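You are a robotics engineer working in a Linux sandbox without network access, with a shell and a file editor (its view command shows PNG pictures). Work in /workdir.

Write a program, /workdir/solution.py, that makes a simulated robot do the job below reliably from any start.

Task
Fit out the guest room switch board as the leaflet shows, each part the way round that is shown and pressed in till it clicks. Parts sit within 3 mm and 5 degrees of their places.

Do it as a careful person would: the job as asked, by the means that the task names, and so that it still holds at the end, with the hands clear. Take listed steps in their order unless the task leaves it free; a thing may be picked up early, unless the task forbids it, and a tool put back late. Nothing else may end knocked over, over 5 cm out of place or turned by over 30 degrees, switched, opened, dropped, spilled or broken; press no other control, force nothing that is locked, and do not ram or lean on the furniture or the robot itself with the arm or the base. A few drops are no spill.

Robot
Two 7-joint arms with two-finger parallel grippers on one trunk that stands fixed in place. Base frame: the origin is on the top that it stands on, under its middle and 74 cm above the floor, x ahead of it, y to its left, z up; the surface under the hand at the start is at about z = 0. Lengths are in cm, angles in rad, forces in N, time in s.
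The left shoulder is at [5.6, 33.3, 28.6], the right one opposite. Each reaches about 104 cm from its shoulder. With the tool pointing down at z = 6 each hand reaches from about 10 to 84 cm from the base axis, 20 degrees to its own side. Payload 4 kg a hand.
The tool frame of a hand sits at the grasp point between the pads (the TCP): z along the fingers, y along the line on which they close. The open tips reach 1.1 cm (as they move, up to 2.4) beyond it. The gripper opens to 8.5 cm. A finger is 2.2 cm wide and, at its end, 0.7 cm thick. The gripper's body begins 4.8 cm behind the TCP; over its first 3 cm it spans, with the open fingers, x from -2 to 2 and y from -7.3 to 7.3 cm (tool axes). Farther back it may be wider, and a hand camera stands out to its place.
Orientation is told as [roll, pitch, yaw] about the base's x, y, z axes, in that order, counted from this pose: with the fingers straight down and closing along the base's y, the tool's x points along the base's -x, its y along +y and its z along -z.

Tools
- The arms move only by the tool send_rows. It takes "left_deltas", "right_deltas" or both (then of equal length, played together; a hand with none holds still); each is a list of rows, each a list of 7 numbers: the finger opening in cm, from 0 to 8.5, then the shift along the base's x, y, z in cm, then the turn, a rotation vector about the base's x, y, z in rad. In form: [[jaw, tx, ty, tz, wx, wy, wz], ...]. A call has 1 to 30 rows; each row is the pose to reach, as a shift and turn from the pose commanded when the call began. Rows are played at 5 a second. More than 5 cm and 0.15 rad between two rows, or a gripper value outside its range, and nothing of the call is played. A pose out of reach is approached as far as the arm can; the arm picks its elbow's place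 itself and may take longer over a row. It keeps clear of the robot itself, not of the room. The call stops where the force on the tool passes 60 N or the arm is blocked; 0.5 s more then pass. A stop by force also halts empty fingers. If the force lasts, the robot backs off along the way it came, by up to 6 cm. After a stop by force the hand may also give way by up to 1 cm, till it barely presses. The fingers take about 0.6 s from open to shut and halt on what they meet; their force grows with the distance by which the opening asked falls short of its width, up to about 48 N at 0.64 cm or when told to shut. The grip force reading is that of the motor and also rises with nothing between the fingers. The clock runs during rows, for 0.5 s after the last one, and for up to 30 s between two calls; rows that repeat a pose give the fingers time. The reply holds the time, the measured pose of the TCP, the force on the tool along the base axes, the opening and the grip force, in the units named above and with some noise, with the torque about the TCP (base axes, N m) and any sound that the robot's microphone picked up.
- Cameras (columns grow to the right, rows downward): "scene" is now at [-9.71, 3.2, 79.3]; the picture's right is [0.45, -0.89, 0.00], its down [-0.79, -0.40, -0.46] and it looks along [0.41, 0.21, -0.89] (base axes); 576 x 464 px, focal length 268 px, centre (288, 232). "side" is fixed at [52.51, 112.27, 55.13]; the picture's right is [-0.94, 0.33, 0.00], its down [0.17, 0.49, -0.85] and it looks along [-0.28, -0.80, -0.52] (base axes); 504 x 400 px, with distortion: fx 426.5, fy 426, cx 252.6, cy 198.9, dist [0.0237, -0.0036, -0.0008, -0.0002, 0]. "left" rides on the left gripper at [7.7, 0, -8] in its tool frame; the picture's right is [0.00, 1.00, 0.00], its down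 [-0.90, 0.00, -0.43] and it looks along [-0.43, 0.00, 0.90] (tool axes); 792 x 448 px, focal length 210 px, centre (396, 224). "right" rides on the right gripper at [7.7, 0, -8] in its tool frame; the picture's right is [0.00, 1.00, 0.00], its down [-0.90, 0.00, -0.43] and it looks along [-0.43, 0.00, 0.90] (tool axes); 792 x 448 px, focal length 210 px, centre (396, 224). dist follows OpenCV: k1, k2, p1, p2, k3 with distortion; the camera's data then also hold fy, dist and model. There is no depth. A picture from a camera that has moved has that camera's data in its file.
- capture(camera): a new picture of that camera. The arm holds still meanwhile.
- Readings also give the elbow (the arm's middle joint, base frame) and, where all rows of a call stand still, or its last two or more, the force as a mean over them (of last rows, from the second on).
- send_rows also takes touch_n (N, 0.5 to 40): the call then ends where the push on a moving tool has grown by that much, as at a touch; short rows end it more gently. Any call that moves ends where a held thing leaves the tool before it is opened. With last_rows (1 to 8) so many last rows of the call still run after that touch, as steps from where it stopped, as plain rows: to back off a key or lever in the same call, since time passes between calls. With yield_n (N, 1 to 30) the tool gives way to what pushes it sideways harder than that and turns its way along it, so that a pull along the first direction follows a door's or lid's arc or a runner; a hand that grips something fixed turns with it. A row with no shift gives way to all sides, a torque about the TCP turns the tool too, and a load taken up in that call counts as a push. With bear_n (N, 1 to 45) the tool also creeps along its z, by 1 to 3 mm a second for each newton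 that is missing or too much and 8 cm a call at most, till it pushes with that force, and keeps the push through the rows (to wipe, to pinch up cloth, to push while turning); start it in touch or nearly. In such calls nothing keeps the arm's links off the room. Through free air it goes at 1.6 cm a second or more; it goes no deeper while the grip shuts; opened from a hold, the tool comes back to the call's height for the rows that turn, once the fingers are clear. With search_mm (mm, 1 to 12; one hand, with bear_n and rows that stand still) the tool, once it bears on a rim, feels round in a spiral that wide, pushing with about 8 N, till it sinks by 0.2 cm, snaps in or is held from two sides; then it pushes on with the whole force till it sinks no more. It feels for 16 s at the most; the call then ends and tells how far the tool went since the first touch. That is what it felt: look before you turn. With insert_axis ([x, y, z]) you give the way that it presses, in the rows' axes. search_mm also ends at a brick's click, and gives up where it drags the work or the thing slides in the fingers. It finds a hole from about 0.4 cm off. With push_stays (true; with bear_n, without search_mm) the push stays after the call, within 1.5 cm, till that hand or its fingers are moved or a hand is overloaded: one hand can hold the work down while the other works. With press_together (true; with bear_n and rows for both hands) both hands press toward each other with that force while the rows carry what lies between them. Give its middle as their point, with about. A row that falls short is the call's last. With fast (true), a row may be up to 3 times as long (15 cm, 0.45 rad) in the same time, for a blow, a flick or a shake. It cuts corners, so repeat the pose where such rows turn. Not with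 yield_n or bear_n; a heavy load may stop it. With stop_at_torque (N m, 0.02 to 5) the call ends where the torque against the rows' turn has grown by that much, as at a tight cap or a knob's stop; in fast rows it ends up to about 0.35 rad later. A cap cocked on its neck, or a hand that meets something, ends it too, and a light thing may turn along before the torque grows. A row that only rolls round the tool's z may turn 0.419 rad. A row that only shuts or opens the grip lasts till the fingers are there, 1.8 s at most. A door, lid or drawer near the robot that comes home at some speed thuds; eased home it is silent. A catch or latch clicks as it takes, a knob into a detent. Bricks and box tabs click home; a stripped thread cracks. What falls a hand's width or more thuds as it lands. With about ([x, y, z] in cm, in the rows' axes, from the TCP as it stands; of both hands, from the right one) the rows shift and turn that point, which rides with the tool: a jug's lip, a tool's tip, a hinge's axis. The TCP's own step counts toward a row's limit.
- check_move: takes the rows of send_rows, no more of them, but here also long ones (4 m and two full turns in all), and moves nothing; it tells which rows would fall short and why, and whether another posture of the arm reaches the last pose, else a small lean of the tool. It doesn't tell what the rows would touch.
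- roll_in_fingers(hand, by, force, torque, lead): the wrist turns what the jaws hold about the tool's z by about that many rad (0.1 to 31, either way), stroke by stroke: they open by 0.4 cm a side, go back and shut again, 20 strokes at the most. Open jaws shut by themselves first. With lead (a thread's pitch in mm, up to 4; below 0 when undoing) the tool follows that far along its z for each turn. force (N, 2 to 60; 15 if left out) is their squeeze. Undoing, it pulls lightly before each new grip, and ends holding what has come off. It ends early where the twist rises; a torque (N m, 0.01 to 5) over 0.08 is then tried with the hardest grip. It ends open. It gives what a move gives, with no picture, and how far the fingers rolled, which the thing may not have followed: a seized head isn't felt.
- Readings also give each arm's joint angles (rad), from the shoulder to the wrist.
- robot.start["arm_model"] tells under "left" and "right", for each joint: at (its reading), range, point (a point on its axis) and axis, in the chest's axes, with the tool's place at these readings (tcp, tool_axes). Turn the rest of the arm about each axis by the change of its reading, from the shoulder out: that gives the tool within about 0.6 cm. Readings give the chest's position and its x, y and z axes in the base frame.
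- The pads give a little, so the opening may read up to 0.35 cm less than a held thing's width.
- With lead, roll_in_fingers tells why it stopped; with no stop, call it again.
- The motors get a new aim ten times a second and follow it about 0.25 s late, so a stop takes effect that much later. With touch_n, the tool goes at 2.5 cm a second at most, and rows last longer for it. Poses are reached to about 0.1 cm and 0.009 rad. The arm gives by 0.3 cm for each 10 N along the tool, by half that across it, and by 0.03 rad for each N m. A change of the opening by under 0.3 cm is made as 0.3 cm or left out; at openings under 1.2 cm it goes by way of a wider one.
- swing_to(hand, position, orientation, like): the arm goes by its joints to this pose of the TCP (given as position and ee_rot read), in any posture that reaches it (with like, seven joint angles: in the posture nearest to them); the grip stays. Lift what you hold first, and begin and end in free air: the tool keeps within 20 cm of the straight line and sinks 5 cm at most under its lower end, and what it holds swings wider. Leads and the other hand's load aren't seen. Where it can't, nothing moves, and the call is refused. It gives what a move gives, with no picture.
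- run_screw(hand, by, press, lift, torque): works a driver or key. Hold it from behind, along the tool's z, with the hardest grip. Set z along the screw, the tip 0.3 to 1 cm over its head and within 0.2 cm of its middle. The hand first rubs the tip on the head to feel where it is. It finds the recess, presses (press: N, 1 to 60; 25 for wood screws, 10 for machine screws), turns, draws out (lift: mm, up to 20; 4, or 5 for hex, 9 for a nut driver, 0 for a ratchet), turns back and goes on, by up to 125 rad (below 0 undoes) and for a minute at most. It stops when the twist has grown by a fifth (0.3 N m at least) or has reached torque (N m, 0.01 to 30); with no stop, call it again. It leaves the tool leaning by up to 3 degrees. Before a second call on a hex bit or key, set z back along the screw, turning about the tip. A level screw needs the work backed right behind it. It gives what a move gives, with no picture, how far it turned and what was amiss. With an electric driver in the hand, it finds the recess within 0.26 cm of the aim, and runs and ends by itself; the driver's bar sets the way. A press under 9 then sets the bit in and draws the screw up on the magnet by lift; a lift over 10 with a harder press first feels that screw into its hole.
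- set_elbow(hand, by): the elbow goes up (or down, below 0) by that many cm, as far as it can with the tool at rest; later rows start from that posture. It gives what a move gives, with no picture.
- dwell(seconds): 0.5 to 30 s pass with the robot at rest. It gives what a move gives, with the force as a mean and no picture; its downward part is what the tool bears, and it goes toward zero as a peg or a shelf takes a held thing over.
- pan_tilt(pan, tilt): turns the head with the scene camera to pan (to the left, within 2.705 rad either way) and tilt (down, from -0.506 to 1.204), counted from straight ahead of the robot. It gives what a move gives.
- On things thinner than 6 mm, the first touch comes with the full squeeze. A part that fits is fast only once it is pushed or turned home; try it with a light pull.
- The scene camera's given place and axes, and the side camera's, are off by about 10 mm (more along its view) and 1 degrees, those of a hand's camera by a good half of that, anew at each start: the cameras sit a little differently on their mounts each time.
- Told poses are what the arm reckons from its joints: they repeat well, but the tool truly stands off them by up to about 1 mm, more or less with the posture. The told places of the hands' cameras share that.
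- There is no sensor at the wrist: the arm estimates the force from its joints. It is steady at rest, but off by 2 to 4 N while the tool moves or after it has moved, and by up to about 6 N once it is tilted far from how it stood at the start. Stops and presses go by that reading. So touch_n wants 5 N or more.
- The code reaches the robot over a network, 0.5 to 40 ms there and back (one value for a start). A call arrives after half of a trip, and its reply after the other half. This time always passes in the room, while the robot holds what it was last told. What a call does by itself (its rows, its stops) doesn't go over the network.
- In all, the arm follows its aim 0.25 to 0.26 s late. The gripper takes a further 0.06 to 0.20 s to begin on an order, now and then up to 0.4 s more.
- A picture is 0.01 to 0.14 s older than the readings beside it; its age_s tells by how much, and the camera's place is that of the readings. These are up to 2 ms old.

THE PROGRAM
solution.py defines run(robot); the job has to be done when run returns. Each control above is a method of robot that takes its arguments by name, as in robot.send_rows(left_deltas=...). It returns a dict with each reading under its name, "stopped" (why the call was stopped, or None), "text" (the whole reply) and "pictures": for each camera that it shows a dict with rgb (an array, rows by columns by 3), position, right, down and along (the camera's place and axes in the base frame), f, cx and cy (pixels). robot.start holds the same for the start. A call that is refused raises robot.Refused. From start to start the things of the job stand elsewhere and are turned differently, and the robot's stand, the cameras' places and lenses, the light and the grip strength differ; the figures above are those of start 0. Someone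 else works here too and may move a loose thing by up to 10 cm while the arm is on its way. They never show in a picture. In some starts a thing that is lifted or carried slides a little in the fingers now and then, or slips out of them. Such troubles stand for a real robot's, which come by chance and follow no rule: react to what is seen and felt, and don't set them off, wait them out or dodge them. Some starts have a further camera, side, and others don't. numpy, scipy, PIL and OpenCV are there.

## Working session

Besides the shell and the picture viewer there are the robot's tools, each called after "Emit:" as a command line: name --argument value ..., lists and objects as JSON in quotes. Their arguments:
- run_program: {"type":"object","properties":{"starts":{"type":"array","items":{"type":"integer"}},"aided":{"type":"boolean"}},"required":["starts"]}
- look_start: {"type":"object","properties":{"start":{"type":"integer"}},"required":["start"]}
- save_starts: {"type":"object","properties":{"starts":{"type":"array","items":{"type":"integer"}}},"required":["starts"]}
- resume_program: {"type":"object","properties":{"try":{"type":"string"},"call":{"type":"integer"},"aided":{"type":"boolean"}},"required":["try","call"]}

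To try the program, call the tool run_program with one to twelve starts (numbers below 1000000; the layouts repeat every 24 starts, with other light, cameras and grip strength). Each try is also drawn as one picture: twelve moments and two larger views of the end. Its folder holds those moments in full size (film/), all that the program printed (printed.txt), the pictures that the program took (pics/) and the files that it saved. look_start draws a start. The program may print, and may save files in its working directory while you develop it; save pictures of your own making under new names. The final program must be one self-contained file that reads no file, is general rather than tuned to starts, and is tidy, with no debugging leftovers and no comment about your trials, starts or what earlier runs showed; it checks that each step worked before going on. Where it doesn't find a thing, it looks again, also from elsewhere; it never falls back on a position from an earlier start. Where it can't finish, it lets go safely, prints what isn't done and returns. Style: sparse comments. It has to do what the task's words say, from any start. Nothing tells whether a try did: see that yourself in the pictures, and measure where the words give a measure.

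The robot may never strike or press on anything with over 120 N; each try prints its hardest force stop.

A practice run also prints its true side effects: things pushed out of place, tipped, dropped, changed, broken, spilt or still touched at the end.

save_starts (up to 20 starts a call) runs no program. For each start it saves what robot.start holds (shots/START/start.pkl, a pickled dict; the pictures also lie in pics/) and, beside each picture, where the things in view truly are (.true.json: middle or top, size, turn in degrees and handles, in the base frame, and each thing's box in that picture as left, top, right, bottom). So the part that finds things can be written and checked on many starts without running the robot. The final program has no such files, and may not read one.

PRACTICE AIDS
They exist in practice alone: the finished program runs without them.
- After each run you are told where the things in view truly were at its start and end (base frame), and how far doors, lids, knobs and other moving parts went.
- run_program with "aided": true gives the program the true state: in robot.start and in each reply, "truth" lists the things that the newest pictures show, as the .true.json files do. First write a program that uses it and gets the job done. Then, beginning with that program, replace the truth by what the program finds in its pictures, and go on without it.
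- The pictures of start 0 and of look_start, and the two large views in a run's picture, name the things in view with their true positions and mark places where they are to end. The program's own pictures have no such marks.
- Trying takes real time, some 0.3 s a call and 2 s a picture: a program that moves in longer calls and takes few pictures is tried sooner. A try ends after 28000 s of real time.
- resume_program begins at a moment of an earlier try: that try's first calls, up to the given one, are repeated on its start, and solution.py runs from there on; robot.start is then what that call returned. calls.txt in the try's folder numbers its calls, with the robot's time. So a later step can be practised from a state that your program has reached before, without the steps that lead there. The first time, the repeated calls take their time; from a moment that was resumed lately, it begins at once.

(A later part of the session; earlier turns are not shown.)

```bash
cd /workdir && cat src/g_plan.py src/h_job.py
```

```text
# ---------------------------------------------------------------- planning grasps

BACK, DETOUR = 5.0, 2.6
Plan = namedtuple('Plan', 'cost part arm hold width jaw goal direct')
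NO_PLAN = Plan(np.inf, *[None] * 7)


def grip_box(kind):
    """The block of a part that the fingers take: its low and high corner."""
    hull = SHAPES[kind].hulls[:2][-1]
    return hull.min(0), hull.max(0)


def symmetries(kind):
    count = 12 if kind in ROUND else 1 if kind in MARKED else 2
    return [pose(R=turn(Z * 2 * np.pi * i / count)) for i in range(count)]


def tip_corners(R, opening):
    """The two corners of the finger tips, from the TCP, the lower one first."""
    return sorted(grid((-1.1, 1.1), (0,), (tip_length(opening),)) @ R.T, key=lambda p: p[2])


@lru_cache(None)
def fitting_holds(kind):
    """Grasps with which an upright part can be pushed home: (cost, tool pose in its axes, width)."""
    low, high = grip_box(kind)
    across = 0 if kind == 'frame' else 1
    width, depth = (high - low)[across], high[2] - low[2] - 0.24
    holds = []
    for pitch, flip in grid(np.radians(np.arange(-42, 43, 7)), (0, np.pi)[:1 + (kind in MARKED + ('frame',))]):
        R = downward(flip + np.pi / 2 * (1 - across)) @ turn(Y * pitch)
        lower, upper = tip_corners(R, width)
        slope = max(abs(np.tan(pitch)), 1e-6)
        lead = (min(2.2 * np.cos(pitch), depth / slope) - depth * slope) / 2
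        corner = np.r_[(low + high)[:2] / 2, high[2] - depth] - lead * unit((upper - lower) * [1, 1, 0])
        holds += [(4 * pitch ** 2, S @ pose(corner - lower, R), width) for S in symmetries(kind)]
    return sorted(holds, key=lambda hold: hold[0])


def moving_holds(part):
    """Grasps of a part as it lies, each with a pose in which it can be set down again."""
    is_round, floor = part.kind in ROUND, part.corners[:, 2].min()
    axes = [bearing(angle) for angle in np.arange(0, 6.2, np.pi / (12 if is_round else 2))]
    for axis in {'frame': axes[::2], 'carrier': axes + [Z, -Z]}.get(part.kind, axes):
        closing = part.T[:3, :3] @ axis
        if abs(closing[2]) > (0.14 if is_round else 0.6):
            continue
        low, high = (part.shape.low, part.shape.high) if axis[2] else grip_box(part.kind)
        middle, width = apply(part.T, (low + high) / 2), (high - low)[np.abs(axis).argmax()]
        down = unit(closing * closing[2] - Z)
        level = np.column_stack([np.cross(closing, down), closing, down])
        spins = np.array([0, np.pi]) + (np.pi / 2 - heading(axis)) * is_round
        ends = [np.eye(4)] + [rest @ pose(R=turn(Z * spin)) for rest in rests(part.kind)[1:] for spin in spins]
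        ends = [end for end in ends if abs(end[2, :3] @ axis) < 0.02 and end[2, 2] > part.T[2, 2] - 0.3]
        fingers = hand_points(round(width + 0.1, 1))[0]
        edge = np.abs(level[:, 0] @ part.T[:3, :3]) @ (high - low) / 2 + 0.2
        offsets = (0,) if part.kind in ROUND + ('frame',) else (0, -edge, edge)
        for pitch, offset in grid(np.radians(np.arange(-56, 57, 7)), offsets):
            R = level @ turn(Y * pitch)
            T = pose(middle + offset * level[:, 0] - R[:, 2] * (tip_length(width) - 0.55), R)
            hold = inv(part.T) @ shifted(T, Z * max(0, floor + 0.22 - apply(T, fingers)[:, 2].min()))
            for end in ends:
                lean = np.arccos(-(end @ hold)[2, 2].clip(-1, 1))
                if lean < 1.0 and not (offset and (abs(pitch) > 0.5 or abs(lean - abs(pitch)) > 0.3)):
                    cost = pitch ** 2 + lean ** 2 + 2 * abs(closing[2]) + 2 * (1 - end[2, 2]) + bool(offset)
                    drop = max(0, 0.12 - apply(end @ hold, fingers)[:, 2].min())
                    yield cost + drop, hold, width, shifted(end, Z * drop)


def way_in(T):
    """A pose from which the camera overlooks a grasp, one just short of the grasp, and the grasp."""
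    short = T @ pose(-BACK * Z)
    return shifted(short, Z * max(0, 14.5 - (short @ CAMERA)[2, 3])), short, T


class Planner:
    def __init__(self, room, arms):
        self.room, self.arms = room, arms
        self.failed = []

    def awkwardness(self, arm, T, jaw, part=None):
        """The cost of bringing the open hand to a pose and away again; infinite if it can't be done."""
        poses = *way_in(T), shifted(T, BACK * Z)
        cost = max(arm.strain(P) for P in poses)
        cost += sum(2.0 for a, F in self.failed if a is arm and norm(difference(F, T) / [8, 8, 8, 1, 1, 1]) < 0.2)
        if cost == np.inf:
            return cost
        fingers, hand = hand_points(round(jaw, 1))
        hand = np.vstack([apply(P, hand) for P in poses])
        gap = min(self.room.clearance(apply(T, fingers), part), self.room.clearance(hand, part) - 0.5,
                  hand[:, 2].min() - 0.5)
        return cost + max(0, 0.7 - gap) if gap > 0.12 else np.inf

    def pick(self, arm, part, hold, width):
        """The cost of a grasp, and the opening to come with."""
        return min((self.awkwardness(arm, part.T @ hold, width + play, part) + extra, width + play)
                   for play, extra in ((1.4, 0), (0.7, 0.45)))

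    def fitting(self, part, seat, best=NO_PLAN):
        """The best way to take a part straight to its seat, if there is one that beats the best so far."""
        if part.T[2, 2] < 0.998:
            return best
        doubt = 3 * max(0, 0.6 - part.quality) + norm(part.middle - seat[:3, 3]) / 300
        for (cost, hold, width), arm in itertools.product(fitting_holds(part.kind), self.arms):
            cost += doubt
            if cost + 0.4 >= best.cost:
                break
            taking, jaw = self.pick(arm, part, hold, width)
            for S in symmetries(part.kind) if cost + taking + 0.4 < best.cost else ():
                total = cost + taking + self.awkwardness(arm, seat @ S @ hold, width + 0.8, part)
                total += norm(difference(seat @ S, part.T)[3:]) * (0.5 if part.kind == 'frame' else 0.02)
                if total < best.cost:
                    best = Plan(total, part, arm, hold, width, jaw, seat @ S, True)
        return best

    def spots(self, arm, part, seat):
        """Free places on the table to set a part down on, handy ones first."""
        room = self.room
        free = room.bare & (room.low_distance(PLAN + Z, part) > 0.7) & (room.tall_distance(PLAN) > 4)
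        space = depth_inside(free) - norm(part.shape.high[:2]) * (0.75 if part.kind == 'frame' else 1)
        radius = norm((PLAN - arm.shoulder)[..., :2], axis=2)
        cost = norm(PLAN - part.middle, axis=2) + norm(PLAN - seat[:3, 3], axis=2)
        cost += 4 * np.abs(radius - np.clip(radius, 29, 64)) - 3 * np.minimum(space, 8)
        cost[space < 3] = np.inf
        for _ in range(8):
            at = np.unravel_index(cost.argmin(), cost.shape)
            if cost[at] == np.inf:
                return
            yield PLAN[at]
            cost[norm(PLAN - PLAN[at], axis=2) < 9] = np.inf

    def setting_down(self, arm, part, hold, width, end, seat, spots, limit=np.inf):
        """The cost and the pose of the best place to leave a part for its next grasp."""
        options = []
        for (rank, spot), yaw in itertools.product(enumerate(spots), np.arange(12) * np.pi / 6):
            T = pose(spot, turn(Z * yaw)) @ end
            cost = 0.08 * rank + norm(difference(T, part.T)[3:]) * (0.5 if part.kind == 'frame' else 0.1)
            if cost < limit:
                options.append((cost + self.awkwardness(arm, T @ hold, width + 1.2, part), T))
        best, there = (limit, None), Part(part.kind, end)
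        there.quality = 1
        for cost, there.T in sorted(options, key=lambda option: option[0])[:30]:
            if cost + 0.6 < best[0]:
                best = min(best, (cost + self.next_cost(there, seat), there.T), key=lambda option: option[0])
        return best

    def next_cost(self, part, seat):
        """The cost of fitting a part from where it lies, or of the grasp that turns it further up."""
        if part.T[2, 2] > 0.99:
            return self.fitting(part, seat, NO_PLAN._replace(cost=6)).cost
        holds = [h for h in moving_holds(part) if h[3][2, 2] > part.T[2, 2] + 0.3]
        return min([6] + [self.pick(arm, part, hold, width)[0] for arm in self.arms
                          for _, hold, width, _ in sorted(holds, key=lambda h: h[0])[:3]])

    def moving(self, part, seat, best=NO_PLAN):
        """The best way to stand a part up somewhere handier, if there is one that beats the best so far."""
        spots = {arm: list(self.spots(arm, part, seat)) for arm in self.arms}
        tries = Counter()
        for (cost, hold, width, end), arm in itertools.product(
                sorted(moving_holds(part), key=lambda option: option[0]), self.arms):
            cost += DETOUR + 3 * max(0, 0.6 - part.quality)
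            if cost + 0.7 >= best.cost:
                break
            taking, jaw = self.pick(arm, part, hold, width)
            if cost + taking + 0.7 < best.cost and tries[arm, round(end[2, 2])] < 3:
                tries[arm, round(end[2, 2])] += 1
                further, T = self.setting_down(arm, part, hold, width, end, seat, spots[arm], best.cost - cost - taking)
                if T is not None:
                    best = Plan(cost + taking + further, part, arm, hold, width, jaw, T, False)
        return best

    def plan(self, parts, seat):
        best = NO_PLAN
        for part in parts:
            best = self.fitting(part, seat, best)
        for part in parts:
            if best.cost > DETOUR + 0.7:
                best = self.moving(part, seat, best)
        return best


# ---------------------------------------------------------------- getting to know the table

def viewpoint(point, R, distance, off_axis=0.2):
    """The tool pose that has the point in the clear part of the hand camera's picture."""
    camera = R @ CAMERA[:3, :3]
    eye = point - distance * camera @ [0, -np.sin(off_axis), np.cos(off_axis)]
    return pose(eye - R @ CAMERA[:3, 3], R)


def station(arm, azimuth, radius, z, spin):
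    place = arm.shoulder * [1, 1, 0] + radius * bearing(azimuth) + z * Z
    return pose(place, downward(azimuth + np.pi - spin))


class Bench:
    """Finds the board, calibrates the hand cameras on it and keeps track of the parts."""

    def __init__(self, robot):
        self.rig = Rig(robot)
        self.left, self.right = self.arms = list(self.rig.arms.values())
        self.room, self.parked = None, set()

    def find_board(self):
        view = self.rig.view('scene', self.rig.robot.start['pictures']['scene'])
        for pan in (0.5, 0.0, 1.0, -0.5, None):
            ahead = view.ground(view.centre, BOARD_TOP)
            score, board = match_plan(view, BOARD_TOP, ahead, 35, (14.5, 9), board_pattern,
                                      np.arange(-np.pi, 0, np.pi / 60), 0.5)
            if score > 0.5:
                break
            if pan is None:
                raise Trouble('the board is not in sight')
            self.rig.call('pan_tilt', pan=pan, tilt=1.1)
            view = self.rig.look('scene')
        _, leaflet = match_plan(view, 0.6, board[:3, 3] + 24 * X, 14, (1.5, 23), leaflet_pattern,
                                np.arange(-0.4, 0.41, 0.02))
        self.room = Room(board, leaflet, [arm.shoulder for arm in self.arms])

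    def find_leaflet(self, views):
        rough = self.room.leaflet
        yaws = heading(rough[:, 0]) + np.arange(-0.07, 0.071, 0.01)
        score, T = max((match_plan(v, 0.6, rough[:3, 3], 6, (1.5, 23), leaflet_pattern, yaws) for v in views),
                       key=lambda match: match[0])
        if score > 0.6:
            self.room.leaflet = T

    def park(self, arm):
        if arm not in self.parked:
            q = arm.posture(arm.goal)
            spin = np.clip(wrap(q[3] + q[5]), -2, 2)
            self.travel(arm, station(arm, 1.35 if arm is self.left else -0.15, 28, 21, spin))
            self.parked.add(arm)

    def go(self, arm, target, jaw=None, then=()):
        self.park(self.left if arm is self.right else self.right)
        self.parked.discard(arm)
        self.travel(arm, target, jaw, then)

    def travel(self, arm, target, jaw=None, then=()):
        """Go to the target, if need be by way of easy postures."""
        here, there = (heading(T[:3, 3] - arm.shoulder) for T in (arm.goal, target))
        for azimuth in (here, there):
            try:
                return arm.travel(target, self.room, jaw, then)
            except OutOfReach:
                with suppress(OutOfReach):
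                    arm.travel(station(arm, azimuth, 30, 15, 0), self.room)
        arm.travel(target, self.room, jaw, then)

    def roomy(self, arm, T):
        points = apply(T, np.vstack(hand_points(8.5)))
        return arm.strain(T) < 0.5 and self.room.tall_distance(points).min() > 3

    def board_views(self, arm):
        """Pictures of the board from all sides, each with the board's pose in the camera's axes."""
        sights = []
        for spin, sideways, distance in ((2.2, 0.4, 16), (0.9, -0.4, 19), (-0.3, 0.0, 24),
                                         (-1.2, 0.4, 19), (-2.2, -0.4, 16))[::-1]:
            middle = self.room.board[:3, 3]
            azimuth = heading(middle - arm.shoulder)
            for farther, inward in itertools.product((0, 4, 8), (0, 0.15, -0.15, 0.3, -0.3, 0.45)):
                lean = sideways * bearing(azimuth) + inward * bearing(azimuth + np.pi / 2)
                T = viewpoint(middle, downward(azimuth + np.pi - spin, lean), distance + farther)
                if self.roomy(arm, T):
                    try:
                        self.go(arm, T, 8.5)
                        break
                    except OutOfReach:
                        continue
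            view = arm.look()
            yaws = heading(self.room.board[:, 0]) + grid((0, np.pi), np.arange(-0.075, 0.08, 0.015)).sum(1)
            _, T = match_plan(view, BOARD_TOP, middle, 6, (14.5, 9), board_pattern, yaws)
            T, agreement = max((fit([view], BOARD, shifted(T, (T[:3, 3] - view.eye) * k), ANY_WAY,
                                    (8, 6, 4, 3, 2, 1.5), doubt=(5, 1)) for k in (-0.07, 0, 0.07)),
                               key=lambda result: result[1])
            if agreement > 0.6:
                sights.append((view, view.inverse @ T))
                self.room.board = pose([*T[:2, 3], BOARD_TOP], turn(Z * heading(T[:, 0])))
        if len(sights) < 3:
            raise Trouble(f'the {arm.side} camera did not see the board well')
        return sights

    def calibrate(self):
        """Solve for the cameras' mounts, the arms' small offsets and the board's pose."""
        sights = self.board_views(self.right) + self.board_views(self.left)
        rough = self.room.board

        def misfit(x):
            self.room.board = board = nudged(rough, x[:3] @ ON_TABLE)
            for arm, own in zip(self.arms, x[3:].reshape(2, 9)):
                arm.mount, arm.offset = nudged(np.eye(4), own[:6]), own[6:]
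            return np.concatenate(
                [difference(view.arm.camera_pose(view.told) @ seen, board) * np.repeat([1, 12], 3)
                 for view, seen in sights] + [0.15 * arm.offset for arm in self.arms])

        error = misfit(least_squares(misfit, np.zeros(21), loss='soft_l1', f_scale=0.04).x)
        if np.median(np.abs(error)) > 0.06:
            raise Trouble('the pictures of the board do not agree')
        for view, _ in sights:
            view.place()
        return [view for view, _ in sights]

    def look_round(self, place, distance=20):
        """Pictures of a place from three sides."""
        views = []
        arms = sorted(self.arms, key=lambda arm: abs(norm((place - arm.shoulder)[:2]) - 42) + 12 * (arm in self.parked))
        for side in (0.5, 2.6, 4.7):
            options = []
            for arm, yaw, (toward, lean) in itertools.product(
                    arms, np.arange(12) * np.pi / 6, grid(np.arange(6) * np.pi / 3, (0.1, 0.35, 0.6))):
                T = viewpoint(place, downward(yaw, lean * bearing(toward)), distance)
                sight = unit(apply(T, CAMERA[:3, 3]) - place)
                cost = 4 * norm(sight - unit(Z + 0.55 * bearing(side))) + lean + 1.5 * arms.index(arm)
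                options.append((cost + 0.15 * norm(difference(T, arm.goal)[3:]), len(options), arm, T))
            for _, _, arm, T in itertools.islice((o for o in sorted(options) if self.roomy(*o[2:])), 3):
                with suppress(OutOfReach):
                    self.go(arm, T, 8.5)
                    views.append(arm.look())
                    break
        return views

    def sweep(self):
        views = []
        stops = [(self.left, a, r, -1.57) for a, r in (
            (-1.15, 24), (-0.55, 36), (0.05, 32), (0.45, 46), (0.45, 24), (0.85, 46), (1.25, 44), (1.1, 22), (1.7, 30))]
        stops += [(self.right, 0.75, 40, 1.57), (self.right, 1.2, 38, 1.57)]
        for arm, azimuth, radius, spin in stops:
            for nearer in (0, 4, 8, 12):
                T = station(arm, azimuth, radius - nearer, 19, spin)
                if self.roomy(arm, T):
                    try:
                        self.go(arm, T, 8.5)
                    except OutOfReach:
                        continue
                    views.append(arm.look())
                    break
        return views
```

```bash
cd /workdir && cat src/i_fit.py dev_wrap.py lib.py
```

```text
# ---------------------------------------------------------------- the job

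class Fitter(Bench):
    def __init__(self, robot):
        super().__init__(robot)
        self.steps = [(kind, pose([i * PITCH, row * ROW, -SHOULDER])) for kind, i, row in MODULES]
        for kind, host, z in (('carrier', 'fuse holder', 1.9), ('lens', 'neon', 2.8), ('knob', 'regulator', 2.8)):
            self.steps.append((kind, shifted(dict(self.steps)[host], z * Z)))
        self.steps.append(('frame', np.eye(4)))
        self.planner, self.last_seen = None, {}

    @property
    def wanted(self):
        return Counter(kind for kind, _ in self.steps)

    def take_stock(self, views):
        before = list(self.room.loose)
        take_stock(views, self.room, self.wanted)
        self.last_seen.update({p.kind: p.middle for p in before if p not in self.room.loose})
        for p in before: p in self.room.loose or LOG('  gone', p.kind, p.middle)  #DEV
        for p in self.room.loose: p in before or not before or LOG('  new', p.kind, p.middle, p.T[2, :3], p.quality)  #DEV

    def work(self):
        self.find_board()
        self.find_leaflet(self.calibrate())
        self.planner = Planner(self.room, self.arms)
        views = self.sweep()
        self.find_leaflet(views)
        self.take_stock(views)
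        del views
        LOG('stock', dict(self.wanted - Counter(p.kind for p in self.room.loose)), len(self.room.loose))  #DEV
        while self.steps:
            kind, seat = self.steps[0]
            self.fit_one(kind, self.room.board @ seat)
            self.steps.pop(0)

    def fit_one(self, kind, seat):
        for _ in range(14):
            try:
                if self.attempt(kind, seat):
                    self.room.fitted.append(Part(kind, seat))
                    return
            except Trouble as trouble:
                print(f'{kind}: {trouble}; trying again')
                LOG('TROUBLE', kind, trouble)  #DEV
                self.let_go()
        raise Trouble(f'the {kind} could not be fitted')

    def search(self, kind):
        """Look for a part where it was last seen, at doubtful things, and then everywhere."""
        surplus = Counter(p.kind for p in self.room.loose) - self.wanted
        doubtful = sorted((p for p in self.room.loose if p.kind in surplus), key=lambda p: -p.quality)
        places = [self.last_seen.pop(kind)] if kind in self.last_seen else []
        for place in places + [p.middle for p in doubtful[:4]] + [None]:
            LOG('search', kind, place)  #DEV
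            if place is not None:
                self.room.loose = [p for p in self.room.loose if p not in doubtful or norm(p.middle - place) > 1]
            self.take_stock(self.sweep() if place is None else self.look_round(place))
            if any(p.kind == kind for p in self.room.loose):
                return
        raise Trouble('it is nowhere in sight')

    def attempt(self, kind, seat):
        """Take a part of this kind to its seat, or else a step nearer to it."""
        if all(p.kind != kind for p in self.room.loose):
            self.search(kind)
        plan = self.planner.plan([p for p in self.room.loose if p.kind == kind], seat)
        if plan is NO_PLAN:
            raise Trouble('there is no way to take hold of it')
        arm, part = plan.arm, plan.part
        LOG('PLAN', kind, arm.side, 'direct' if plan.direct else plan.goal[:2, 3], 'cost', plan.cost, 'at', part.middle, 'tilt', np.degrees(np.arccos(-np.clip([(part.T @ plan.hold)[2, 2], (plan.goal @ plan.hold)[2, 2]], -1, 1))).round(), 'jaw', plan.jaw)  #DEV
        if not self.approach(plan):
            return False
        held = self.grasp(plan)
        if plan.direct:
            return self.insert(plan, held)
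        self.set_down(arm, part, held, plan.goal)
        return False

    def reach(self, arm, start, end, jaw=None):
        try:
            self.go(arm, start, jaw, [end])
        except OutOfReach:
            self.planner.failed.append((arm, end))
            raise

    def approach(self, plan):
        """Go near the part and see that it is still there, as it was taken to be."""
        arm, part, expected = plan.arm, plan.part, plan.part.T
        T = expected @ plan.hold
        self.reach(arm, way_in(T)[0], T, plan.jaw)
        view = arm.look()
        part.quality = 0
        self.take_stock([view])
        if part not in self.room.loose:
            return False
        others = [p for p in self.room.loose if p is not part]
        if part.kind == 'frame':
            part.T, part.quality = fit([view], part.shape, part.T, ON_TABLE, (6, 4, 3, 2, 1.5))
        else:
            kind, part.T = read_marks(part, [Patch(view, part.middle, others, part.raised)], self.wanted)
            if kind != part.kind:
                self.room.loose = others + [Part(kind, part.T)]
                return False
        LOG('  hover', difference(part.T, expected), 'q', part.quality)  #DEV
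        if part.quality < 0.4:
            self.room.loose, self.last_seen[part.kind] = others, part.middle
            return False
        return norm(difference(part.T, expected) * [1, 1, 1, 3, 3, 3]) < 0.6

    def grasp(self, plan):
        """Take the part up. Gives its pose in the tool's axes."""
        arm, part = plan.arm, plan.part
        T = part.T @ plan.hold
        arm.follow(way_in(T)[1:], step=1, touch_n=12)
        if norm(difference(arm.tool, T)[:3]) > 0.3:
            self.planner.failed.append((arm, T))
            raise Trouble('the fingers met something on the way down')
        arm.send([T], 0)
        if abs(arm.opening - plan.width) > 0.35:
            LOG('  opening', arm.opening, plan.width)  #DEV
            raise Trouble('the fingers did not close on it')
        view = arm.look()
        sideways = np.r_[unit(np.cross(T[:3, 1], Z)), 0, 0, 0]
        nominal = view.tool @ inv(plan.hold)
        nominal = shifted(nominal, Z * (part.middle - apply(nominal, part.shape.middle))[2])
        seen, agreement = fit([view], part.shape, nominal, sideways[None], (4, 3, 2, 1.5))
        held = inv(view.tool) @ (seen if agreement > 0.45 else nominal)
        LOG('  grasped', 'op', arm.opening - plan.width, 'off', difference(held, inv(plan.hold))[:3], 'ag', agreement)  #DEV
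        self.in_hand(view, part, held)  #DEV
        self.room.loose.remove(part)
        arm.part, arm.load = part, apply(held, part.shape.samples[::3, :3])
        arm.move([shifted(T, 2.5 * Z)], step=1)
        return held

    def in_hand(self, view, part, held):
        T, ag = fit([view], part.shape, view.tool @ held, ANY_WAY, (4, 3, 2, 1.5))  #DEV
        c = pose(np.mean(grip_box(part.kind), 0))  #DEV
        pts = part.shape.edges_seen(apply(inv(T), view.eye))[0]  #DEV
        LOG('  inhand', difference(inv(view.tool) @ T @ c, held @ c), 'ag', ag, 'px', norm(view.project(apply(T, pts)) - view.project(apply(view.tool @ held, pts)), axis=1).mean())  #DEV
        return held

    def set_down(self, arm, part, held, T):
        tool = T @ inv(held)
        self.reach(arm, shifted(tool, 3 * Z), tool)
        held = self.in_hand(arm.look(), part, held)
        arm.follow([shifted(T @ inv(held), -0.05 * Z)], step=0.5, touch_n=8)
        LOG('  set down', difference(arm.tool, T @ inv(held))[:3], arm.reading('ft_force'))  #DEV
        part.T = T
        self.room.loose.append(part)
        arm.release(1.2)

    def push(self, arm, home, entry):
        """Press down till the click. Short of entry over home, it gives up at a light touch."""
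        clicks, height = self.rig.clicks, entry + 0.3
        arm.move([shifted(home, height * Z)], step=1)
        rest, force = arm.reading('ft_force')[2], 0
        while self.rig.clicks == clicks and height > -1:
            height -= 0.45 if force < 6 else 0.2 if force < 30 else 0.12
            reply = arm.send([shifted(home, height * Z)])
            force, above = arm.reading('ft_force')[2] - rest, arm.tool[2, 3] - home[2, 3]
            _S.setdefault('tr', []).append((round(float(above), 2), int(force)))  #DEV
            if reply['stopped'] or force > (15 if entry > 0.5 and above > entry - 0.35 else 46):
                break
        LOG('  push', self.rig.clicks > clicks, _S.pop('tr'), 'side', difference(arm.tool, home)[:2], arm.reading('ft_force')[:2])  #DEV
        return self.rig.clicks > clicks

    def insert(self, plan, held):
        arm, part, seat = plan.arm, plan.part, plan.goal
        entry = SHOULDER if part.kind in MODULAR else 1.0
        home = seat @ inv(held)
        self.reach(arm, shifted(home, (entry + 1.6) * Z), home)
        view = arm.look()
        held = self.in_hand(view, part, held)
        clicked = self.push(arm, seat @ inv(held), entry)
        arm.look()  #DEV
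        arm.release(0.8)
        view = arm.look()
        T, agreement = fit([view], part.shape, seat, ANY_WAY[2:3])
        LOG('  seated', clicked, T[2, 3] - seat[2, 3], agreement)  #DEV
        return True

    def let_go(self):
        for arm in self.arms:
            if arm.part:
                self.last_seen[arm.part.kind] = arm.tool[:3, 3] * [1, 1, 0]
            if arm not in self.parked:
                arm.release(1.4)


def run(robot):
    fitter = Fitter(robot)
    try:
        fitter.work()
    except Trouble as trouble:
        print(f'Stopped: {trouble}. Not fitted: {", ".join(kind for kind, _ in fitter.steps)}.')
    fitter.look_round(fitter.room.board[:3, 3])  #DEV
    for arm in fitter.arms:
        fitter.park(arm)

# ======== development wrapper
import pickle as _pk, time as _tm, traceback as _tb
class _Rec:
    def __init__(s,r): s._r=r; s.start=r.start; s.Refused=r.Refused; s.log=[]; s.np=0
    def __getattr__(s,n):
        def f(**k):
            try: r=getattr(s._r,n)(**k)
            except s.Refused as e:
                LOG('REFUSED',n,str(e)[:200]); raise
            d={a:b for a,b in r.items() if a!='pictures'}
            d['pictures']={c:{a:b for a,b in p.items() if a!='rgb'} for c,p in r.get('pictures',{}).items()}
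            s.log.append((n,k,d)); s.np+=n=='capture'
            if 'time' in r: _S['t']=r['time']
            if n!='capture':
                x=[l for l in r['text'].split('\n') if not l.startswith(('left_','right_','chest','head','time','every row','left joints','right joints','stops so far'))]
                if x: LOG('   <',n,' | '.join(x)[:330])
            return r
        return f
_S={'t':0,'t0':_tm.time()}
def LOG(*a):
    np.set_printoptions(precision=2,suppress=True,linewidth=200)
    with open('dev.txt','a') as f: print(f"[{len(_S['r'].log)} p{_S['r'].np} {_S['t']:.0f}s]",*[round(float(v),3) if isinstance(v,(float,np.floating)) else v for v in a],file=f)
_run=run
_init=Bench.__init__
def _i(s,*a): _S['b']=s; _init(s,*a)
Bench.__init__=_i
def run(robot):
    r=_S['r']=_Rec(robot)
    try: _run(r)
    except Exception: LOG(_tb.format_exc()); print('CRASH',_tb.format_exc()[-400:])
    finally:
        b=_S.get('b')
        LOG('real',_tm.time()-_S['t0'],'cpu',_tm.process_time())
        st={a:v for a,v in r.start.items() if a!='pictures'}; st['pictures']={c:{a:v for a,v in p.items() if a!='rgb'} for c,p in r.start['pictures'].items()}
        _pk.dump(dict(start=st,log=r.log,cal={a.side:(a.mount,a.offset) for a in b.arms},board=b.room.board,leaflet=b.room.leaflet,extra=_S.get('extra')),open('log.pkl','wb'))
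import glob,pickle,types
for f in sorted(glob.glob('/workdir/src/*.py')): exec(compile(open(f).read(),f,'exec'))
np.set_printoptions(precision=3,suppress=True,linewidth=170)
def load(f): return pickle.load(open(f,'rb'))
def sheet(ims,n):
    ims=list(ims)
    while len(ims)%n: ims.append(np.zeros_like(ims[0]))
    return np.vstack([np.hstack(ims[i:i+n]) for i in range(0,len(ims),n)])
def fakerig(s): return Rig(types.SimpleNamespace(start=load(f'/workdir/shots/{s}/start.pkl')))
def replay(d):
    """views of a recorded run, with its calibration"""
    L=load(d+'/log.pkl'); fs=[f for f in sorted(glob.glob(d+'/pics/*.png'),key=lambda f:int(f.split('/')[-1].split('_')[0])) if '/000_' not in f]
    b=Bench.__new__(Bench); Bench.__init__(b,types.SimpleNamespace(start=L['start']))
    for a in b.arms: a.mount,a.offset=L['cal'][a.side]
    b.room=Room(L['board'],L['leaflet'],[b.left.shoulder,b.right.shoulder])
    caps=[];rep=L['start'];truth=L['start'].get('truth')
    for n,k,r in L['log']:
        if 'left_position' in r: rep=r
        if n=='capture': caps.append((k['camera'],r,rep))
    def view(i):
        cam,r,rep=caps[i]; b.rig.reply=rep
        v=b.rig.view(cam,dict(r['pictures'][cam],rgb=cv2.imread(fs[i])[...,::-1])); v.truth=r.get('truth'); v.file=fs[i]; return v
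    return b,view,len(caps),L
NAMES={'rocker switch':'rocker','neon indicator':'neon','grey fuse holder':'fuse holder','fan regulator':'regulator','blue chime switch':'chime','three-pin outlet':'outlet','black aerial outlet':'aerial','brown fan knob':'knob','red lens':'lens'}
def true_parts(L):
    D={}
    for T in [L['start'].get('truth')]+[r.get('truth') for n,k,r in L['log']]:
        for t in T or []: D[(t['name'],round(t['centre'][0]/2),round(t['centre'][1]/2))]=t
    out=[]
    for t in D.values():
        if t['name'] not in NAMES: print(t); continue
        T=pose(t['centre'],turn(Z*np.radians(t['yaw']))@turn(-Y*np.radians(t['tilt'])))@pose([0,0,-t['size'][2]/2])
        if not any(norm(T[:3,3]-o[1][:3,3])<.5 for o in out): out.append((NAMES[t['name']],T))
    return out
SURV=sorted(glob.glob('/workdir/runs/00[78]_*'))
def plot_room(r,s=4):
    im=np.dstack([r.bare*90+0*r.clutter,r.bare*90+0*r.clutter,r.bare*90+np.clip(r.clutter*25,0,255)]).astype(np.uint8)
    im=cv2.resize(im,None,fx=s,fy=s,interpolation=cv2.INTER_NEAREST)[::-1,::-1].copy()
    def px(p): q=(np.asarray(p)-PLAN[0,0])[...,:2]+.5; return np.round(np.stack([im.shape[1]-q[...,1]*s,im.shape[0]-q[...,0]*s],-1)).astype(np.int32)
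    for c in r.fixtures()+[apply(r.board,BOARD.hulls[0])]: cv2.polylines(im,[cv2.convexHull(px(c))],True,(255,200,0),1)
    for p in r.loose:
        for c in p.blocks: cv2.polylines(im,[cv2.convexHull(px(c))],True,(0,255,0) if p.T[2,2]>.99 else (0,255,255),1)
        cv2.putText(im,p.kind[:2],tuple(map(int,px(p.middle)+[6,0])),0,.4,(255,255,255))
    return im
_S={}
def LOG(*a): print(*a)
```

```bash
cd /workdir && ls runs | tail -12; grep -n "TROUBLE\|PLAN carrier\|no route" runs/011_start29/dev.txt | cut -c1-170 | head -50
```

```text
009_start1
009_start8
010_start0
010_start1
010_start15
010_start8
011_start10
011_start15
011_start2
011_start22
011_start29
011_start3
82:[290 p66 381s]   no route
83:[290 p66 381s]   no route
84:[290 p66 381s]   no route
85:[290 p66 381s]   no route
86:[290 p66 381s]   no route
87:[290 p66 381s] TROUBLE neon the place is out of reach
109:[351 p78 482s] TROUBLE outlet the fingers did not close on it
188:[543 p121 716s] PLAN carrier left [16.93 -9.  ] cost 4.926 at [13.99  1.06  0.73] tilt [0. 0.] jaw 4.54
194:[556 p124 733s] PLAN carrier right [ 8. 16.] cost 4.582 at [18.   -9.    0.73] tilt [35. 55.] jaw 4.54
201:[573 p127 767s] PLAN carrier right direct cost 0.451 at [ 8.   16.    1.07] tilt [0. 0.] jaw 4.54
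205:[582 p129 785s]   no route
206:[582 p129 785s]   no route
207:[582 p129 785s]   no route
208:[582 p129 785s]   no route
209:[582 p129 785s]   no route
210:[582 p129 785s] TROUBLE carrier the place is out of reach
211:[584 p129 788s] PLAN carrier left [18.07 -7.46] cost 6.576 at [ 26.98 -36.2    1.57] tilt [7. 7.] jaw 2.85
212:[586 p129 793s]   no route
213:[588 p129 797s]   no route
215:[592 p129 804s] TROUBLE carrier the place is out of reach
216:[594 p129 806s] PLAN carrier left [17.93 -8.  ] cost 7.21 at [ 26.98 -36.2    1.57] tilt [7. 7.] jaw 2.85
220:[601 p129 810s] TROUBLE carrier the place is out of reach
221:[603 p129 812s] PLAN carrier left [18.07 -8.54] cost 6.919 at [ 26.98 -36.2    1.57] tilt [21. 21.] jaw 2.85
227:[615 p130 827s] TROUBLE carrier the arm fell short
229:[619 p130 833s] TROUBLE carrier the arm fell short
234:[659 p141 870s] PLAN carrier right direct cost 0.694 at [ 8.01 16.1   1.07] tilt [14. 14.] jaw 4.54
239:[668 p143 887s]   no route
240:[668 p143 887s]   no route
241:[668 p143 887s]   no route
242:[668 p143 887s]   no route
243:[668 p143 887s]   no route
244:[668 p143 887s] TROUBLE carrier the place is out of reach
246:[670 p143 889s]   no route
247:[670 p143 889s]   no route
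248:[670 p143 889s]   no route
249:[670 p143 889s]   no route
250:[670 p143 889s]   no route
251:[670 p143 889s]   no route
252:[670 p143 889s]   no route
253:[670 p143 889s]   no route
254:[670 p143 889s]   no route
255:[670 p143 889s]   no route
257:[679 p146 898s] PLAN carrier right [ 7.07 15.46] cost 5.22 at [11.15 19.14  0.73] tilt [0. 0.] jaw 4.54
263:[692 p149 912s] PLAN carrier right [ 7.07 15.46] cost 4.62 at [ 8.   16.    0.73] tilt [0. 0.] jaw 4.54
269:[705 p152 926s] PLAN carrier right [ 7.07 15.46] cost 4.62 at [ 8.   16.    0.73] tilt [0. 0.] jaw 4.54
275:[718 p155 940s] PLAN carrier right [ 7.07 15.46] cost 4.62 at [ 8.   16.    0.73] tilt [0. 0.] jaw 4.54
281:[731 p158 953s] PLAN carrier right [ 7.07 15.46] cost 4.62 at [ 8.   16.    0.73] tilt [0. 0.] jaw 4.54
287:[744 p161 968s]   no route
288:[744 p161 968s]   no route
289:[744 p161 968s]   no route
```

```bash
cd /workdir && grep -v "inhand\|seated\|  push\|hover" runs/011_start22/dev.txt | cut -c1-200 | sed -n 1,75p
```

```text
[12 p3 17s]    < set_elbow right hand out of reach, approached as far as the arm can: row 1
[52 p15 66s]    < set_elbow left hand out of reach, approached as far as the arm can: row 1
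[70 p21 80s] stock {} 19
[70 p21 80s] PLAN rocker left direct cost 0.427 at [38.41 32.46  1.61] tilt [0. 0.] jaw 5.86
[79 p23 109s]   grasped op 0.02 off [-0.01 -0.   -0.  ] ag 0.818
[89 p24 117s]    < send_rows heard: snap
[93 p26 120s] PLAN rocker left direct cost 0.516 at [45.44 59.3   1.61] tilt [0. 0.] jaw 5.86
[99 p28 129s]   grasped op 0.02 off [-0.04  0.   -0.04] ag 0.725
[112 p29 141s]    < send_rows heard: snap
[116 p31 144s] PLAN rocker left direct cost 0.461 at [32.26 35.74  1.61] tilt [7. 7.] jaw 5.86
[122 p33 152s]   grasped op 0.02 off [-0.02 -0.   -0.04] ag 0.74
[133 p34 161s]    < send_rows heard: snap
[137 p36 164s] PLAN rocker left direct cost 0.477 at [42.5  49.93  1.61] tilt [0. 0.] jaw 5.86
[143 p38 174s]   grasped op 0.02 off [-0.04  0.   -0.03] ag 0.792
[147 p38 181s]    < set_elbow left hand out of reach, approached as far as the arm can: row 1
[155 p39 186s]    < send_rows heard: snap
[159 p41 189s] PLAN rocker right direct cost 0.51 at [ 3.94 20.52  1.61] tilt [7. 7.] jaw 5.86
[168 p41 210s]    < set_elbow right hand out of reach, approached as far as the arm can: row 1
[172 p43 215s]   grasped op 0.02 off [-0.01 -0.    0.01] ag 0.721
[173 p43 216s]   no route
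[173 p43 216s]   no route
[173 p43 216s]   no route
[176 p43 224s]    < send_rows heard: thud | stopped in row 13 (right hand): the held thing left the tool; the commanded pose is now the measured one
[176 p43 224s] TROUBLE rocker stopped in row 13 (right hand): the held thing left the tool; the commanded pose is now the measured one
[178 p43 226s] PLAN rocker left direct cost 0.594 at [26.9  45.48  1.61] tilt [7. 7.] jaw 5.86
[186 p45 236s]   grasped op 0.02 off [-0.05  0.   -0.02] ag 0.742
[189 p45 239s]    < send_rows stopped in row 4 (left hand): the held thing left the tool; the commanded pose is now the measured one
[189 p45 239s] TROUBLE rocker stopped in row 4 (left hand): the held thing left the tool; the commanded pose is now the measured one
[191 p45 241s] PLAN rocker right direct cost 1.204 at [12.14 23.45  1.61] tilt [14. 14.] jaw 5.86
[196 p45 253s]    < set_elbow right hand out of reach, approached as far as the arm can: row 1
[200 p47 257s]   grasped op 0.02 off [ 0.08 -0.    0.07] ag 0.746
[213 p48 267s]    < send_rows heard: snap
[217 p50 270s] PLAN rocker left direct cost 1.757 at [ 9.01 45.9   1.61] tilt [28. 28.] jaw 5.86
[225 p52 282s]   grasped op 0.02 off [-0.02 -0.    0.04] ag 0.792
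[237 p53 294s]    < send_rows heard: snap
[241 p55 297s] search rocker [30.46 39.04  0.  ]
[254 p58 318s]   gone neon [35.43 43.11  1.15]
[254 p58 318s]   new neon [36.77 43.25  1.15] [-0.99  0.    0.13] 0.778
[254 p58 318s]   new rocker [31.35 39.92  1.13] [-0.99  0.    0.13] 0.805
[254 p58 318s] PLAN rocker left [36. 35.] cost 4.392 at [31.35 39.92  1.13] tilt [35. 47.] jaw 5.86
[261 p60 334s]   grasped op 0.06 off [-0.15 -0.    0.07] ag 0.736
[266 p60 345s]    < set_elbow left hand out of reach, approached as far as the arm can: row 1
[268 p61 347s]   set down [ 0.07 -0.01 -0.  ] [-2.   1.4 -0.5]
[270 p61 349s] PLAN rocker left direct cost 0.438 at [36.   35.    1.61] tilt [7. 7.] jaw 5.86
[276 p63 357s]   grasped op 0.02 off [-0.03 -0.   -0.08] ag 0.731
[287 p64 365s]    < send_rows heard: snap
[291 p66 368s] search rocker None
[310 p71 387s]    < set_elbow left hand out of reach, approached as far as the arm can: row 1
[328 p77 401s]   new rocker [34.1   2.82  1.76] [-0.    0.29 -0.96] 0.791
[328 p77 401s] PLAN rocker right [ 7.4 16. ] cost 6.867 at [34.1   2.82  1.76] tilt [58. 42.] jaw 5.86
[332 p77 419s]    < set_elbow right hand out of reach, approached as far as the arm can: row 1
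[336 p79 423s]   grasped op 0.02 off [ 0.02 -0.    0.02] ag 0.453
[337 p79 424s]   no route
[344 p80 439s]   set down [ 0.   -0.04 -0.09] [-1.  -0.6  3.3]
[346 p80 441s] PLAN rocker right [ 0. 17.] cost 4.306 at [ 9.  16.   1.3] tilt [42. 40.] jaw 5.86
[346 p80 441s]   no route
[346 p80 441s]   no route
[346 p80 441s]   no route
[346 p80 441s]   no route
[346 p80 441s]   no route
[346 p80 441s] TROUBLE rocker the place is out of reach
[348 p80 444s] PLAN rocker right [ 0. 17.] cost 4.787 at [ 9.  16.   1.3] tilt [28. 54.] jaw 5.86
[348 p80 444s]   no route
[348 p80 444s]   no route
[348 p80 444s]   no route
[348 p80 444s]   no route
[348 p80 444s]   no route
[348 p80 444s] TROUBLE rocker the place is out of reach
[350 p80 447s] PLAN rocker right [-1.6 17. ] cost 4.417 at [ 9.  16.   1.3] tilt [0. 0.] jaw 5.86
[354 p81 456s]   gone rocker [ 9.  16.   1.3]
[354 p81 456s]   new rocker [ 9.18 15.71  1.13] [-0.99  0.    0.13] 0.852
[354 p81 456s] PLAN rocker right [-1.6 17. ] cost 4.418 at [ 9.18 15.71  1.13] tilt [0. 0.] jaw 5.86
[354 p81 456s]   no route
[354 p81 456s]   no route
[354 p81 456s]   no route
```

```bash
cd /workdir && ls runs/011_start29 runs/011_start29/film | head -40; ls shots | head -30; cat t2.py; cat t1.py; cat st.py
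```

```text
runs/011_start29:
calls.txt
dev.txt
film
film.png
log.pkl
pics
printed.txt
solution.py

runs/011_start29/film:
00_0s.png
01_46s.png
02_71s.png
03_123s.png
04_175s.png
05_244s.png
06_306s.png
07_425s.png
08_591s.png
09_772s.png
10_858s.png
11_997s.png
0
1
10
11
12
13
14
15
16
17
18
19
2
20
21
22
23
3
4
5
6
7
8
9
from lib import *
import time,os
for d in SURV:
    f='/tmp/room_'+d.split('/')[-1]
    b,view,n,L=replay(d)
    if not os.path.exists(f):
        V=[view(i) for i in range(10,n)]; b.find_leaflet(V); take_stock(V,b.room,list(SHAPES))
        pickle.dump((b.room.leaflet,b.room.bare,b.room.clutter,[(p.kind,p.T,p.quality) for p in b.room.loose]),open(f,'wb'))
    r=b.room; r.leaflet,r.bare,r.clutter,P=load(f); r.loose=[]
    for k,T,q in P:
        if k=='rocker' and T[2,2]<.5: k='neon'
        p=Part(k,T); p.quality=q; r.loose.append(p)
    pl=Planner(r,b.arms); F=Fitter(b.rig.robot); out=[]; t=time.time()
    for kind,seat in F.steps:
        seat=r.board@seat; s=kind[:2]
        for _ in range(3):
            p=pl.plan([q for q in r.loose if q.kind==kind],seat)
            if p is NO_PLAN: s+=':NONE'; break
            tl=np.degrees(np.arccos(-np.clip([(p.part.T @ p.hold)[2, 2], (p.goal @ p.hold)[2, 2]], -1, 1))).round().astype(int)
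            s+=f":{p.arm.side[0]}{tl[0]}"+('' if p.direct else f'/{tl[1]}m')+(f'({p.cost:.1f})' if p.cost>1.5 else '')
            if p.direct: r.loose.remove(p.part); break
            p.part.T=p.goal
        r.fitted.append(Part(kind,seat)); out.append(s)
    print(d[-8:],r.board[:2,3].round(),round(time.time()-t),' '.join(out))
from lib import *
import time,sys
from collections import Counter
need=Counter([k for k,_,_ in MODULES]+['lens','knob','carrier','frame'])
ims=[]
for d in SURV:
    b,view,n,L=replay(d)
    t=time.time(); V=[view(i) for i in range(10,n)]
    sc=b.find_leaflet(V)
    take_stock(V,b.room,list(SHAPES))
    got=Counter(p.kind for p in b.room.loose)
    bad=[]
    for k,T in true_parts(L):
        p=min(b.room.loose,key=lambda p:norm(p.T[:3,3]-T[:3,3])); e=difference(p.T,T)
        if p.kind!=k or norm(e[:3])>.25 or (k in MARKED and norm(e[3:])>.06): bad.append((k,p.kind,e.round(1).tolist()))
    print(d[-12:],round(time.time()-t,1),'leaf',round(sc,2),(b.room.leaflet[:2,3]-b.room.board[:2,3]).round(1),round(heading(b.room.leaflet[:,0]),2),'miss',dict(need-got),'extra',dict(got-need),'lowq',[(p.kind,round(float(p.quality),2)) for p in b.room.loose if p.quality<.55],bad)
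    ims.append(plot_room(b.room,3)[50:320,80:600])
cv2.imwrite('v/a.png',sheet(ims,3))
import sys,glob,re,numpy as np
np.set_printoptions(precision=2,suppress=True,linewidth=200)
def rows(key,pat):
    out=[]
    for f in sorted(glob.glob(f'/workdir/runs/{pat}*/dev.txt')):
        for l in open(f):
            h,_,t=l.partition('s]')
            if t.strip().startswith(key): out.append((f.split('/')[-2]+h,[float(x) for x in re.findall(r'-?\d+\.?\d*',t)]))
    return out
if __name__=='__main__':
  for key in sys.argv[2:]:
    R=rows(key,sys.argv[1]); n=max(set(len(r[1]) for r in R),key=[len(r[1]) for r in R].count); A=np.array([r[1] for r in R if len(r[1])==n])
    print(key,len(A)); print(np.percentile(A,(0,5,50,95,100),axis=0))
```

View /workdir/start0/pics/000_side.png

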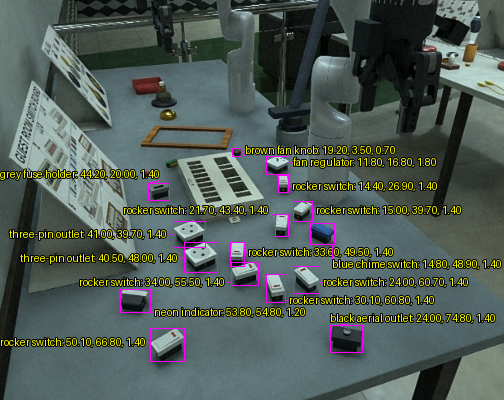

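View /workdir/runs/011_start29/film.png

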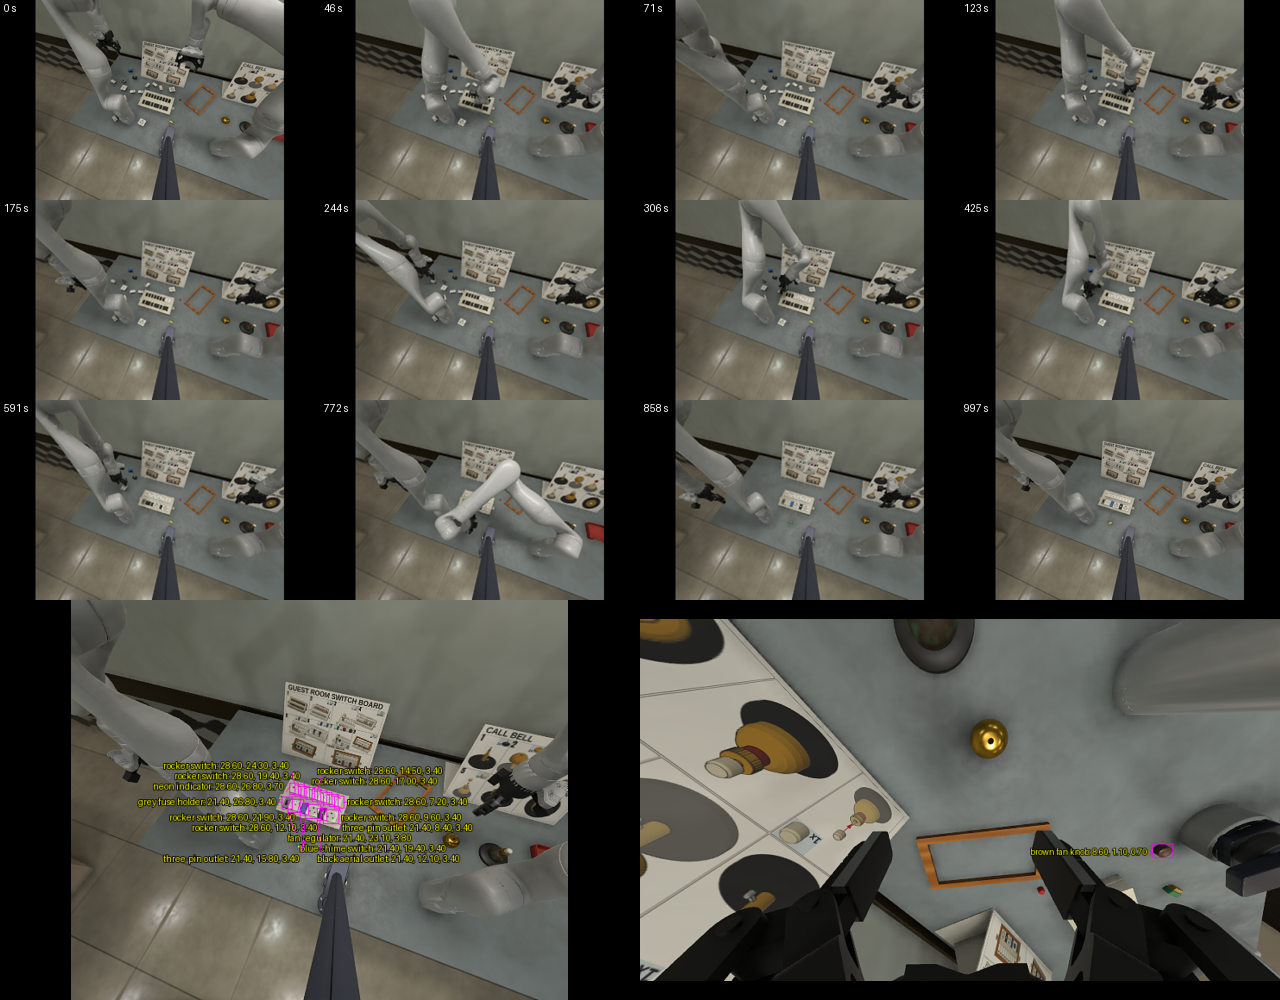

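```bash
cd /workdir && python3 t1.py 2>&1 | cut -c1-260
```

```text
Traceback (most recent call last):
  File "/workdir/t1.py", line 16, in <module>
    print(d[-12:],round(time.time()-t,1),'leaf',round(sc,2),(b.room.leaflet[:2,3]-b.room.board[:2,3]).round(1),round(heading(b.room.leaflet[:,0]),2),'miss',dict(need-got),'extra',dict(got-need),'lowq',[(p.kind,round(float(p.quality),2)) for p in b.room.loose i
                                                ~~~~~^^^^^^
TypeError: type NoneType doesn't define __round__ method
```

```bash
cd /workdir && grep -A14 "PLAN knob" runs/011_start10/dev.txt | cut -c1-330; echo; grep -A22 "PLAN knob" runs/011_start15/dev.txt | cut -c1-330; grep -h -A8 "PLAN frame" runs/010_*/dev.txt | cut -c1-250 | head -30
```

```text
[581 p129 741s] PLAN knob left direct cost 0.729 at [39.67 12.63  0.68] tilt [14. 14.] jaw 4.011
[586 p129 755s]    < set_elbow left hand out of reach, approached as far as the arm can: row 1
[587 p130 755s]   hover [ 0.05  0.15  0.    0.    0.   -0.04] q 0.638
[590 p131 759s]   grasped op -0.051 off [ 0.02 -0.    0.06] ag 0.286
[590 p131 759s]   inhand [-0.11  0.    0.39 -0.01  0.05  0.  ] ag 0.7 px 2.674
[594 p132 763s]   inhand [-0.26  0.01  0.57  0.    0.04  0.  ] ag 0.8 px 2.544
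[601 p132 768s]    < send_rows heard: snap
[601 p132 768s]   push True [(0.8, 0), (0.45, 0), (0.14, 7), (0.14, 12), (0.12, 29), (-0.34, 40)] side [ 0.03 -0.04] [-1.6 -3.7]
[605 p134 771s]   seated True -0.192 0.596
[605 p134 771s] PLAN frame left direct cost 1.286 at [22.66 -4.66  0.43] tilt [0. 0.] jaw 3.425
[608 p135 776s]   hover [-0.06  0.03  0.    0.    0.    0.  ] q 0.728
[611 p136 780s]   grasped op -0.025 off [-0.01 -0.   -0.04] ag 0.628
[611 p136 780s]   inhand [ 0.07 -0.01 -0.04  0.    0.    0.  ] ag 0.878 px 1.555
[614 p136 786s]    < send_rows heard: pop | stopped in row 20 (left hand): the arm was blocked; the commanded pose is now the measured one
[614 p136 786s] TROUBLE frame stopped in row 20 (left hand): the arm was blocked; the commanded pose is now the measured one

[539 p124 694s] PLAN knob left direct cost 1.699 at [12.22 43.88  0.68] tilt [28. 28.] jaw 4.011
[542 p125 697s]   hover [-0.13  0.07  0.    0.    0.   -0.12] q 0.745
[545 p126 702s]   grasped op -0.011 off [ 0.18 -0.   -0.14] ag 0.7
[545 p126 702s]   inhand [-0.83 -0.01  0.99 -0.   -0.06  0.  ] ag 1.0 px 2.175
[549 p127 705s]   inhand [-0.57 -0.01  0.48 -0.01 -0.12  0.01] ag 0.9 px 2.722
[552 p127 707s]   push False [(0.86, 0), (0.86, 15)] side [-0.05 -0.  ] [-0.4  1.4]
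[556 p129 710s]   seated False 0.01 0.396
[556 p129 710s] PLAN frame right direct cost 1.131 at [24.22 -1.36  0.43] tilt [0. 0.] jaw 3.425
[561 p130 716s]   hover [-0.13  0.08  0.    0.    0.    0.  ] q 0.656
[564 p131 720s]   grasped op -0.025 off [0.   0.   0.06] ag 0.316
[564 p131 720s]   inhand [ 0.08  0.   -0.09 -0.   -0.   -0.  ] ag 0.837 px 2.463
[568 p132 726s]   inhand [ 0.1   0.   -0.09 -0.   -0.01  0.  ] ag 0.848 px 2.584
[576 p132 731s]   push False [(0.8, 0), (0.37, 0), (0.05, 1), (-0.05, 8), (-0.06, 17), (-0.06, 30), (-0.08, 43)] side [0.07 0.09] [ -3.  -12.7]
[580 p134 735s]   seated False 0.141 0.479
[590 p136 751s]    < set_elbow right hand out of reach, approached as far as the arm can: row 1
[593 p137 757s] real 755.637 cpu 55.319
```

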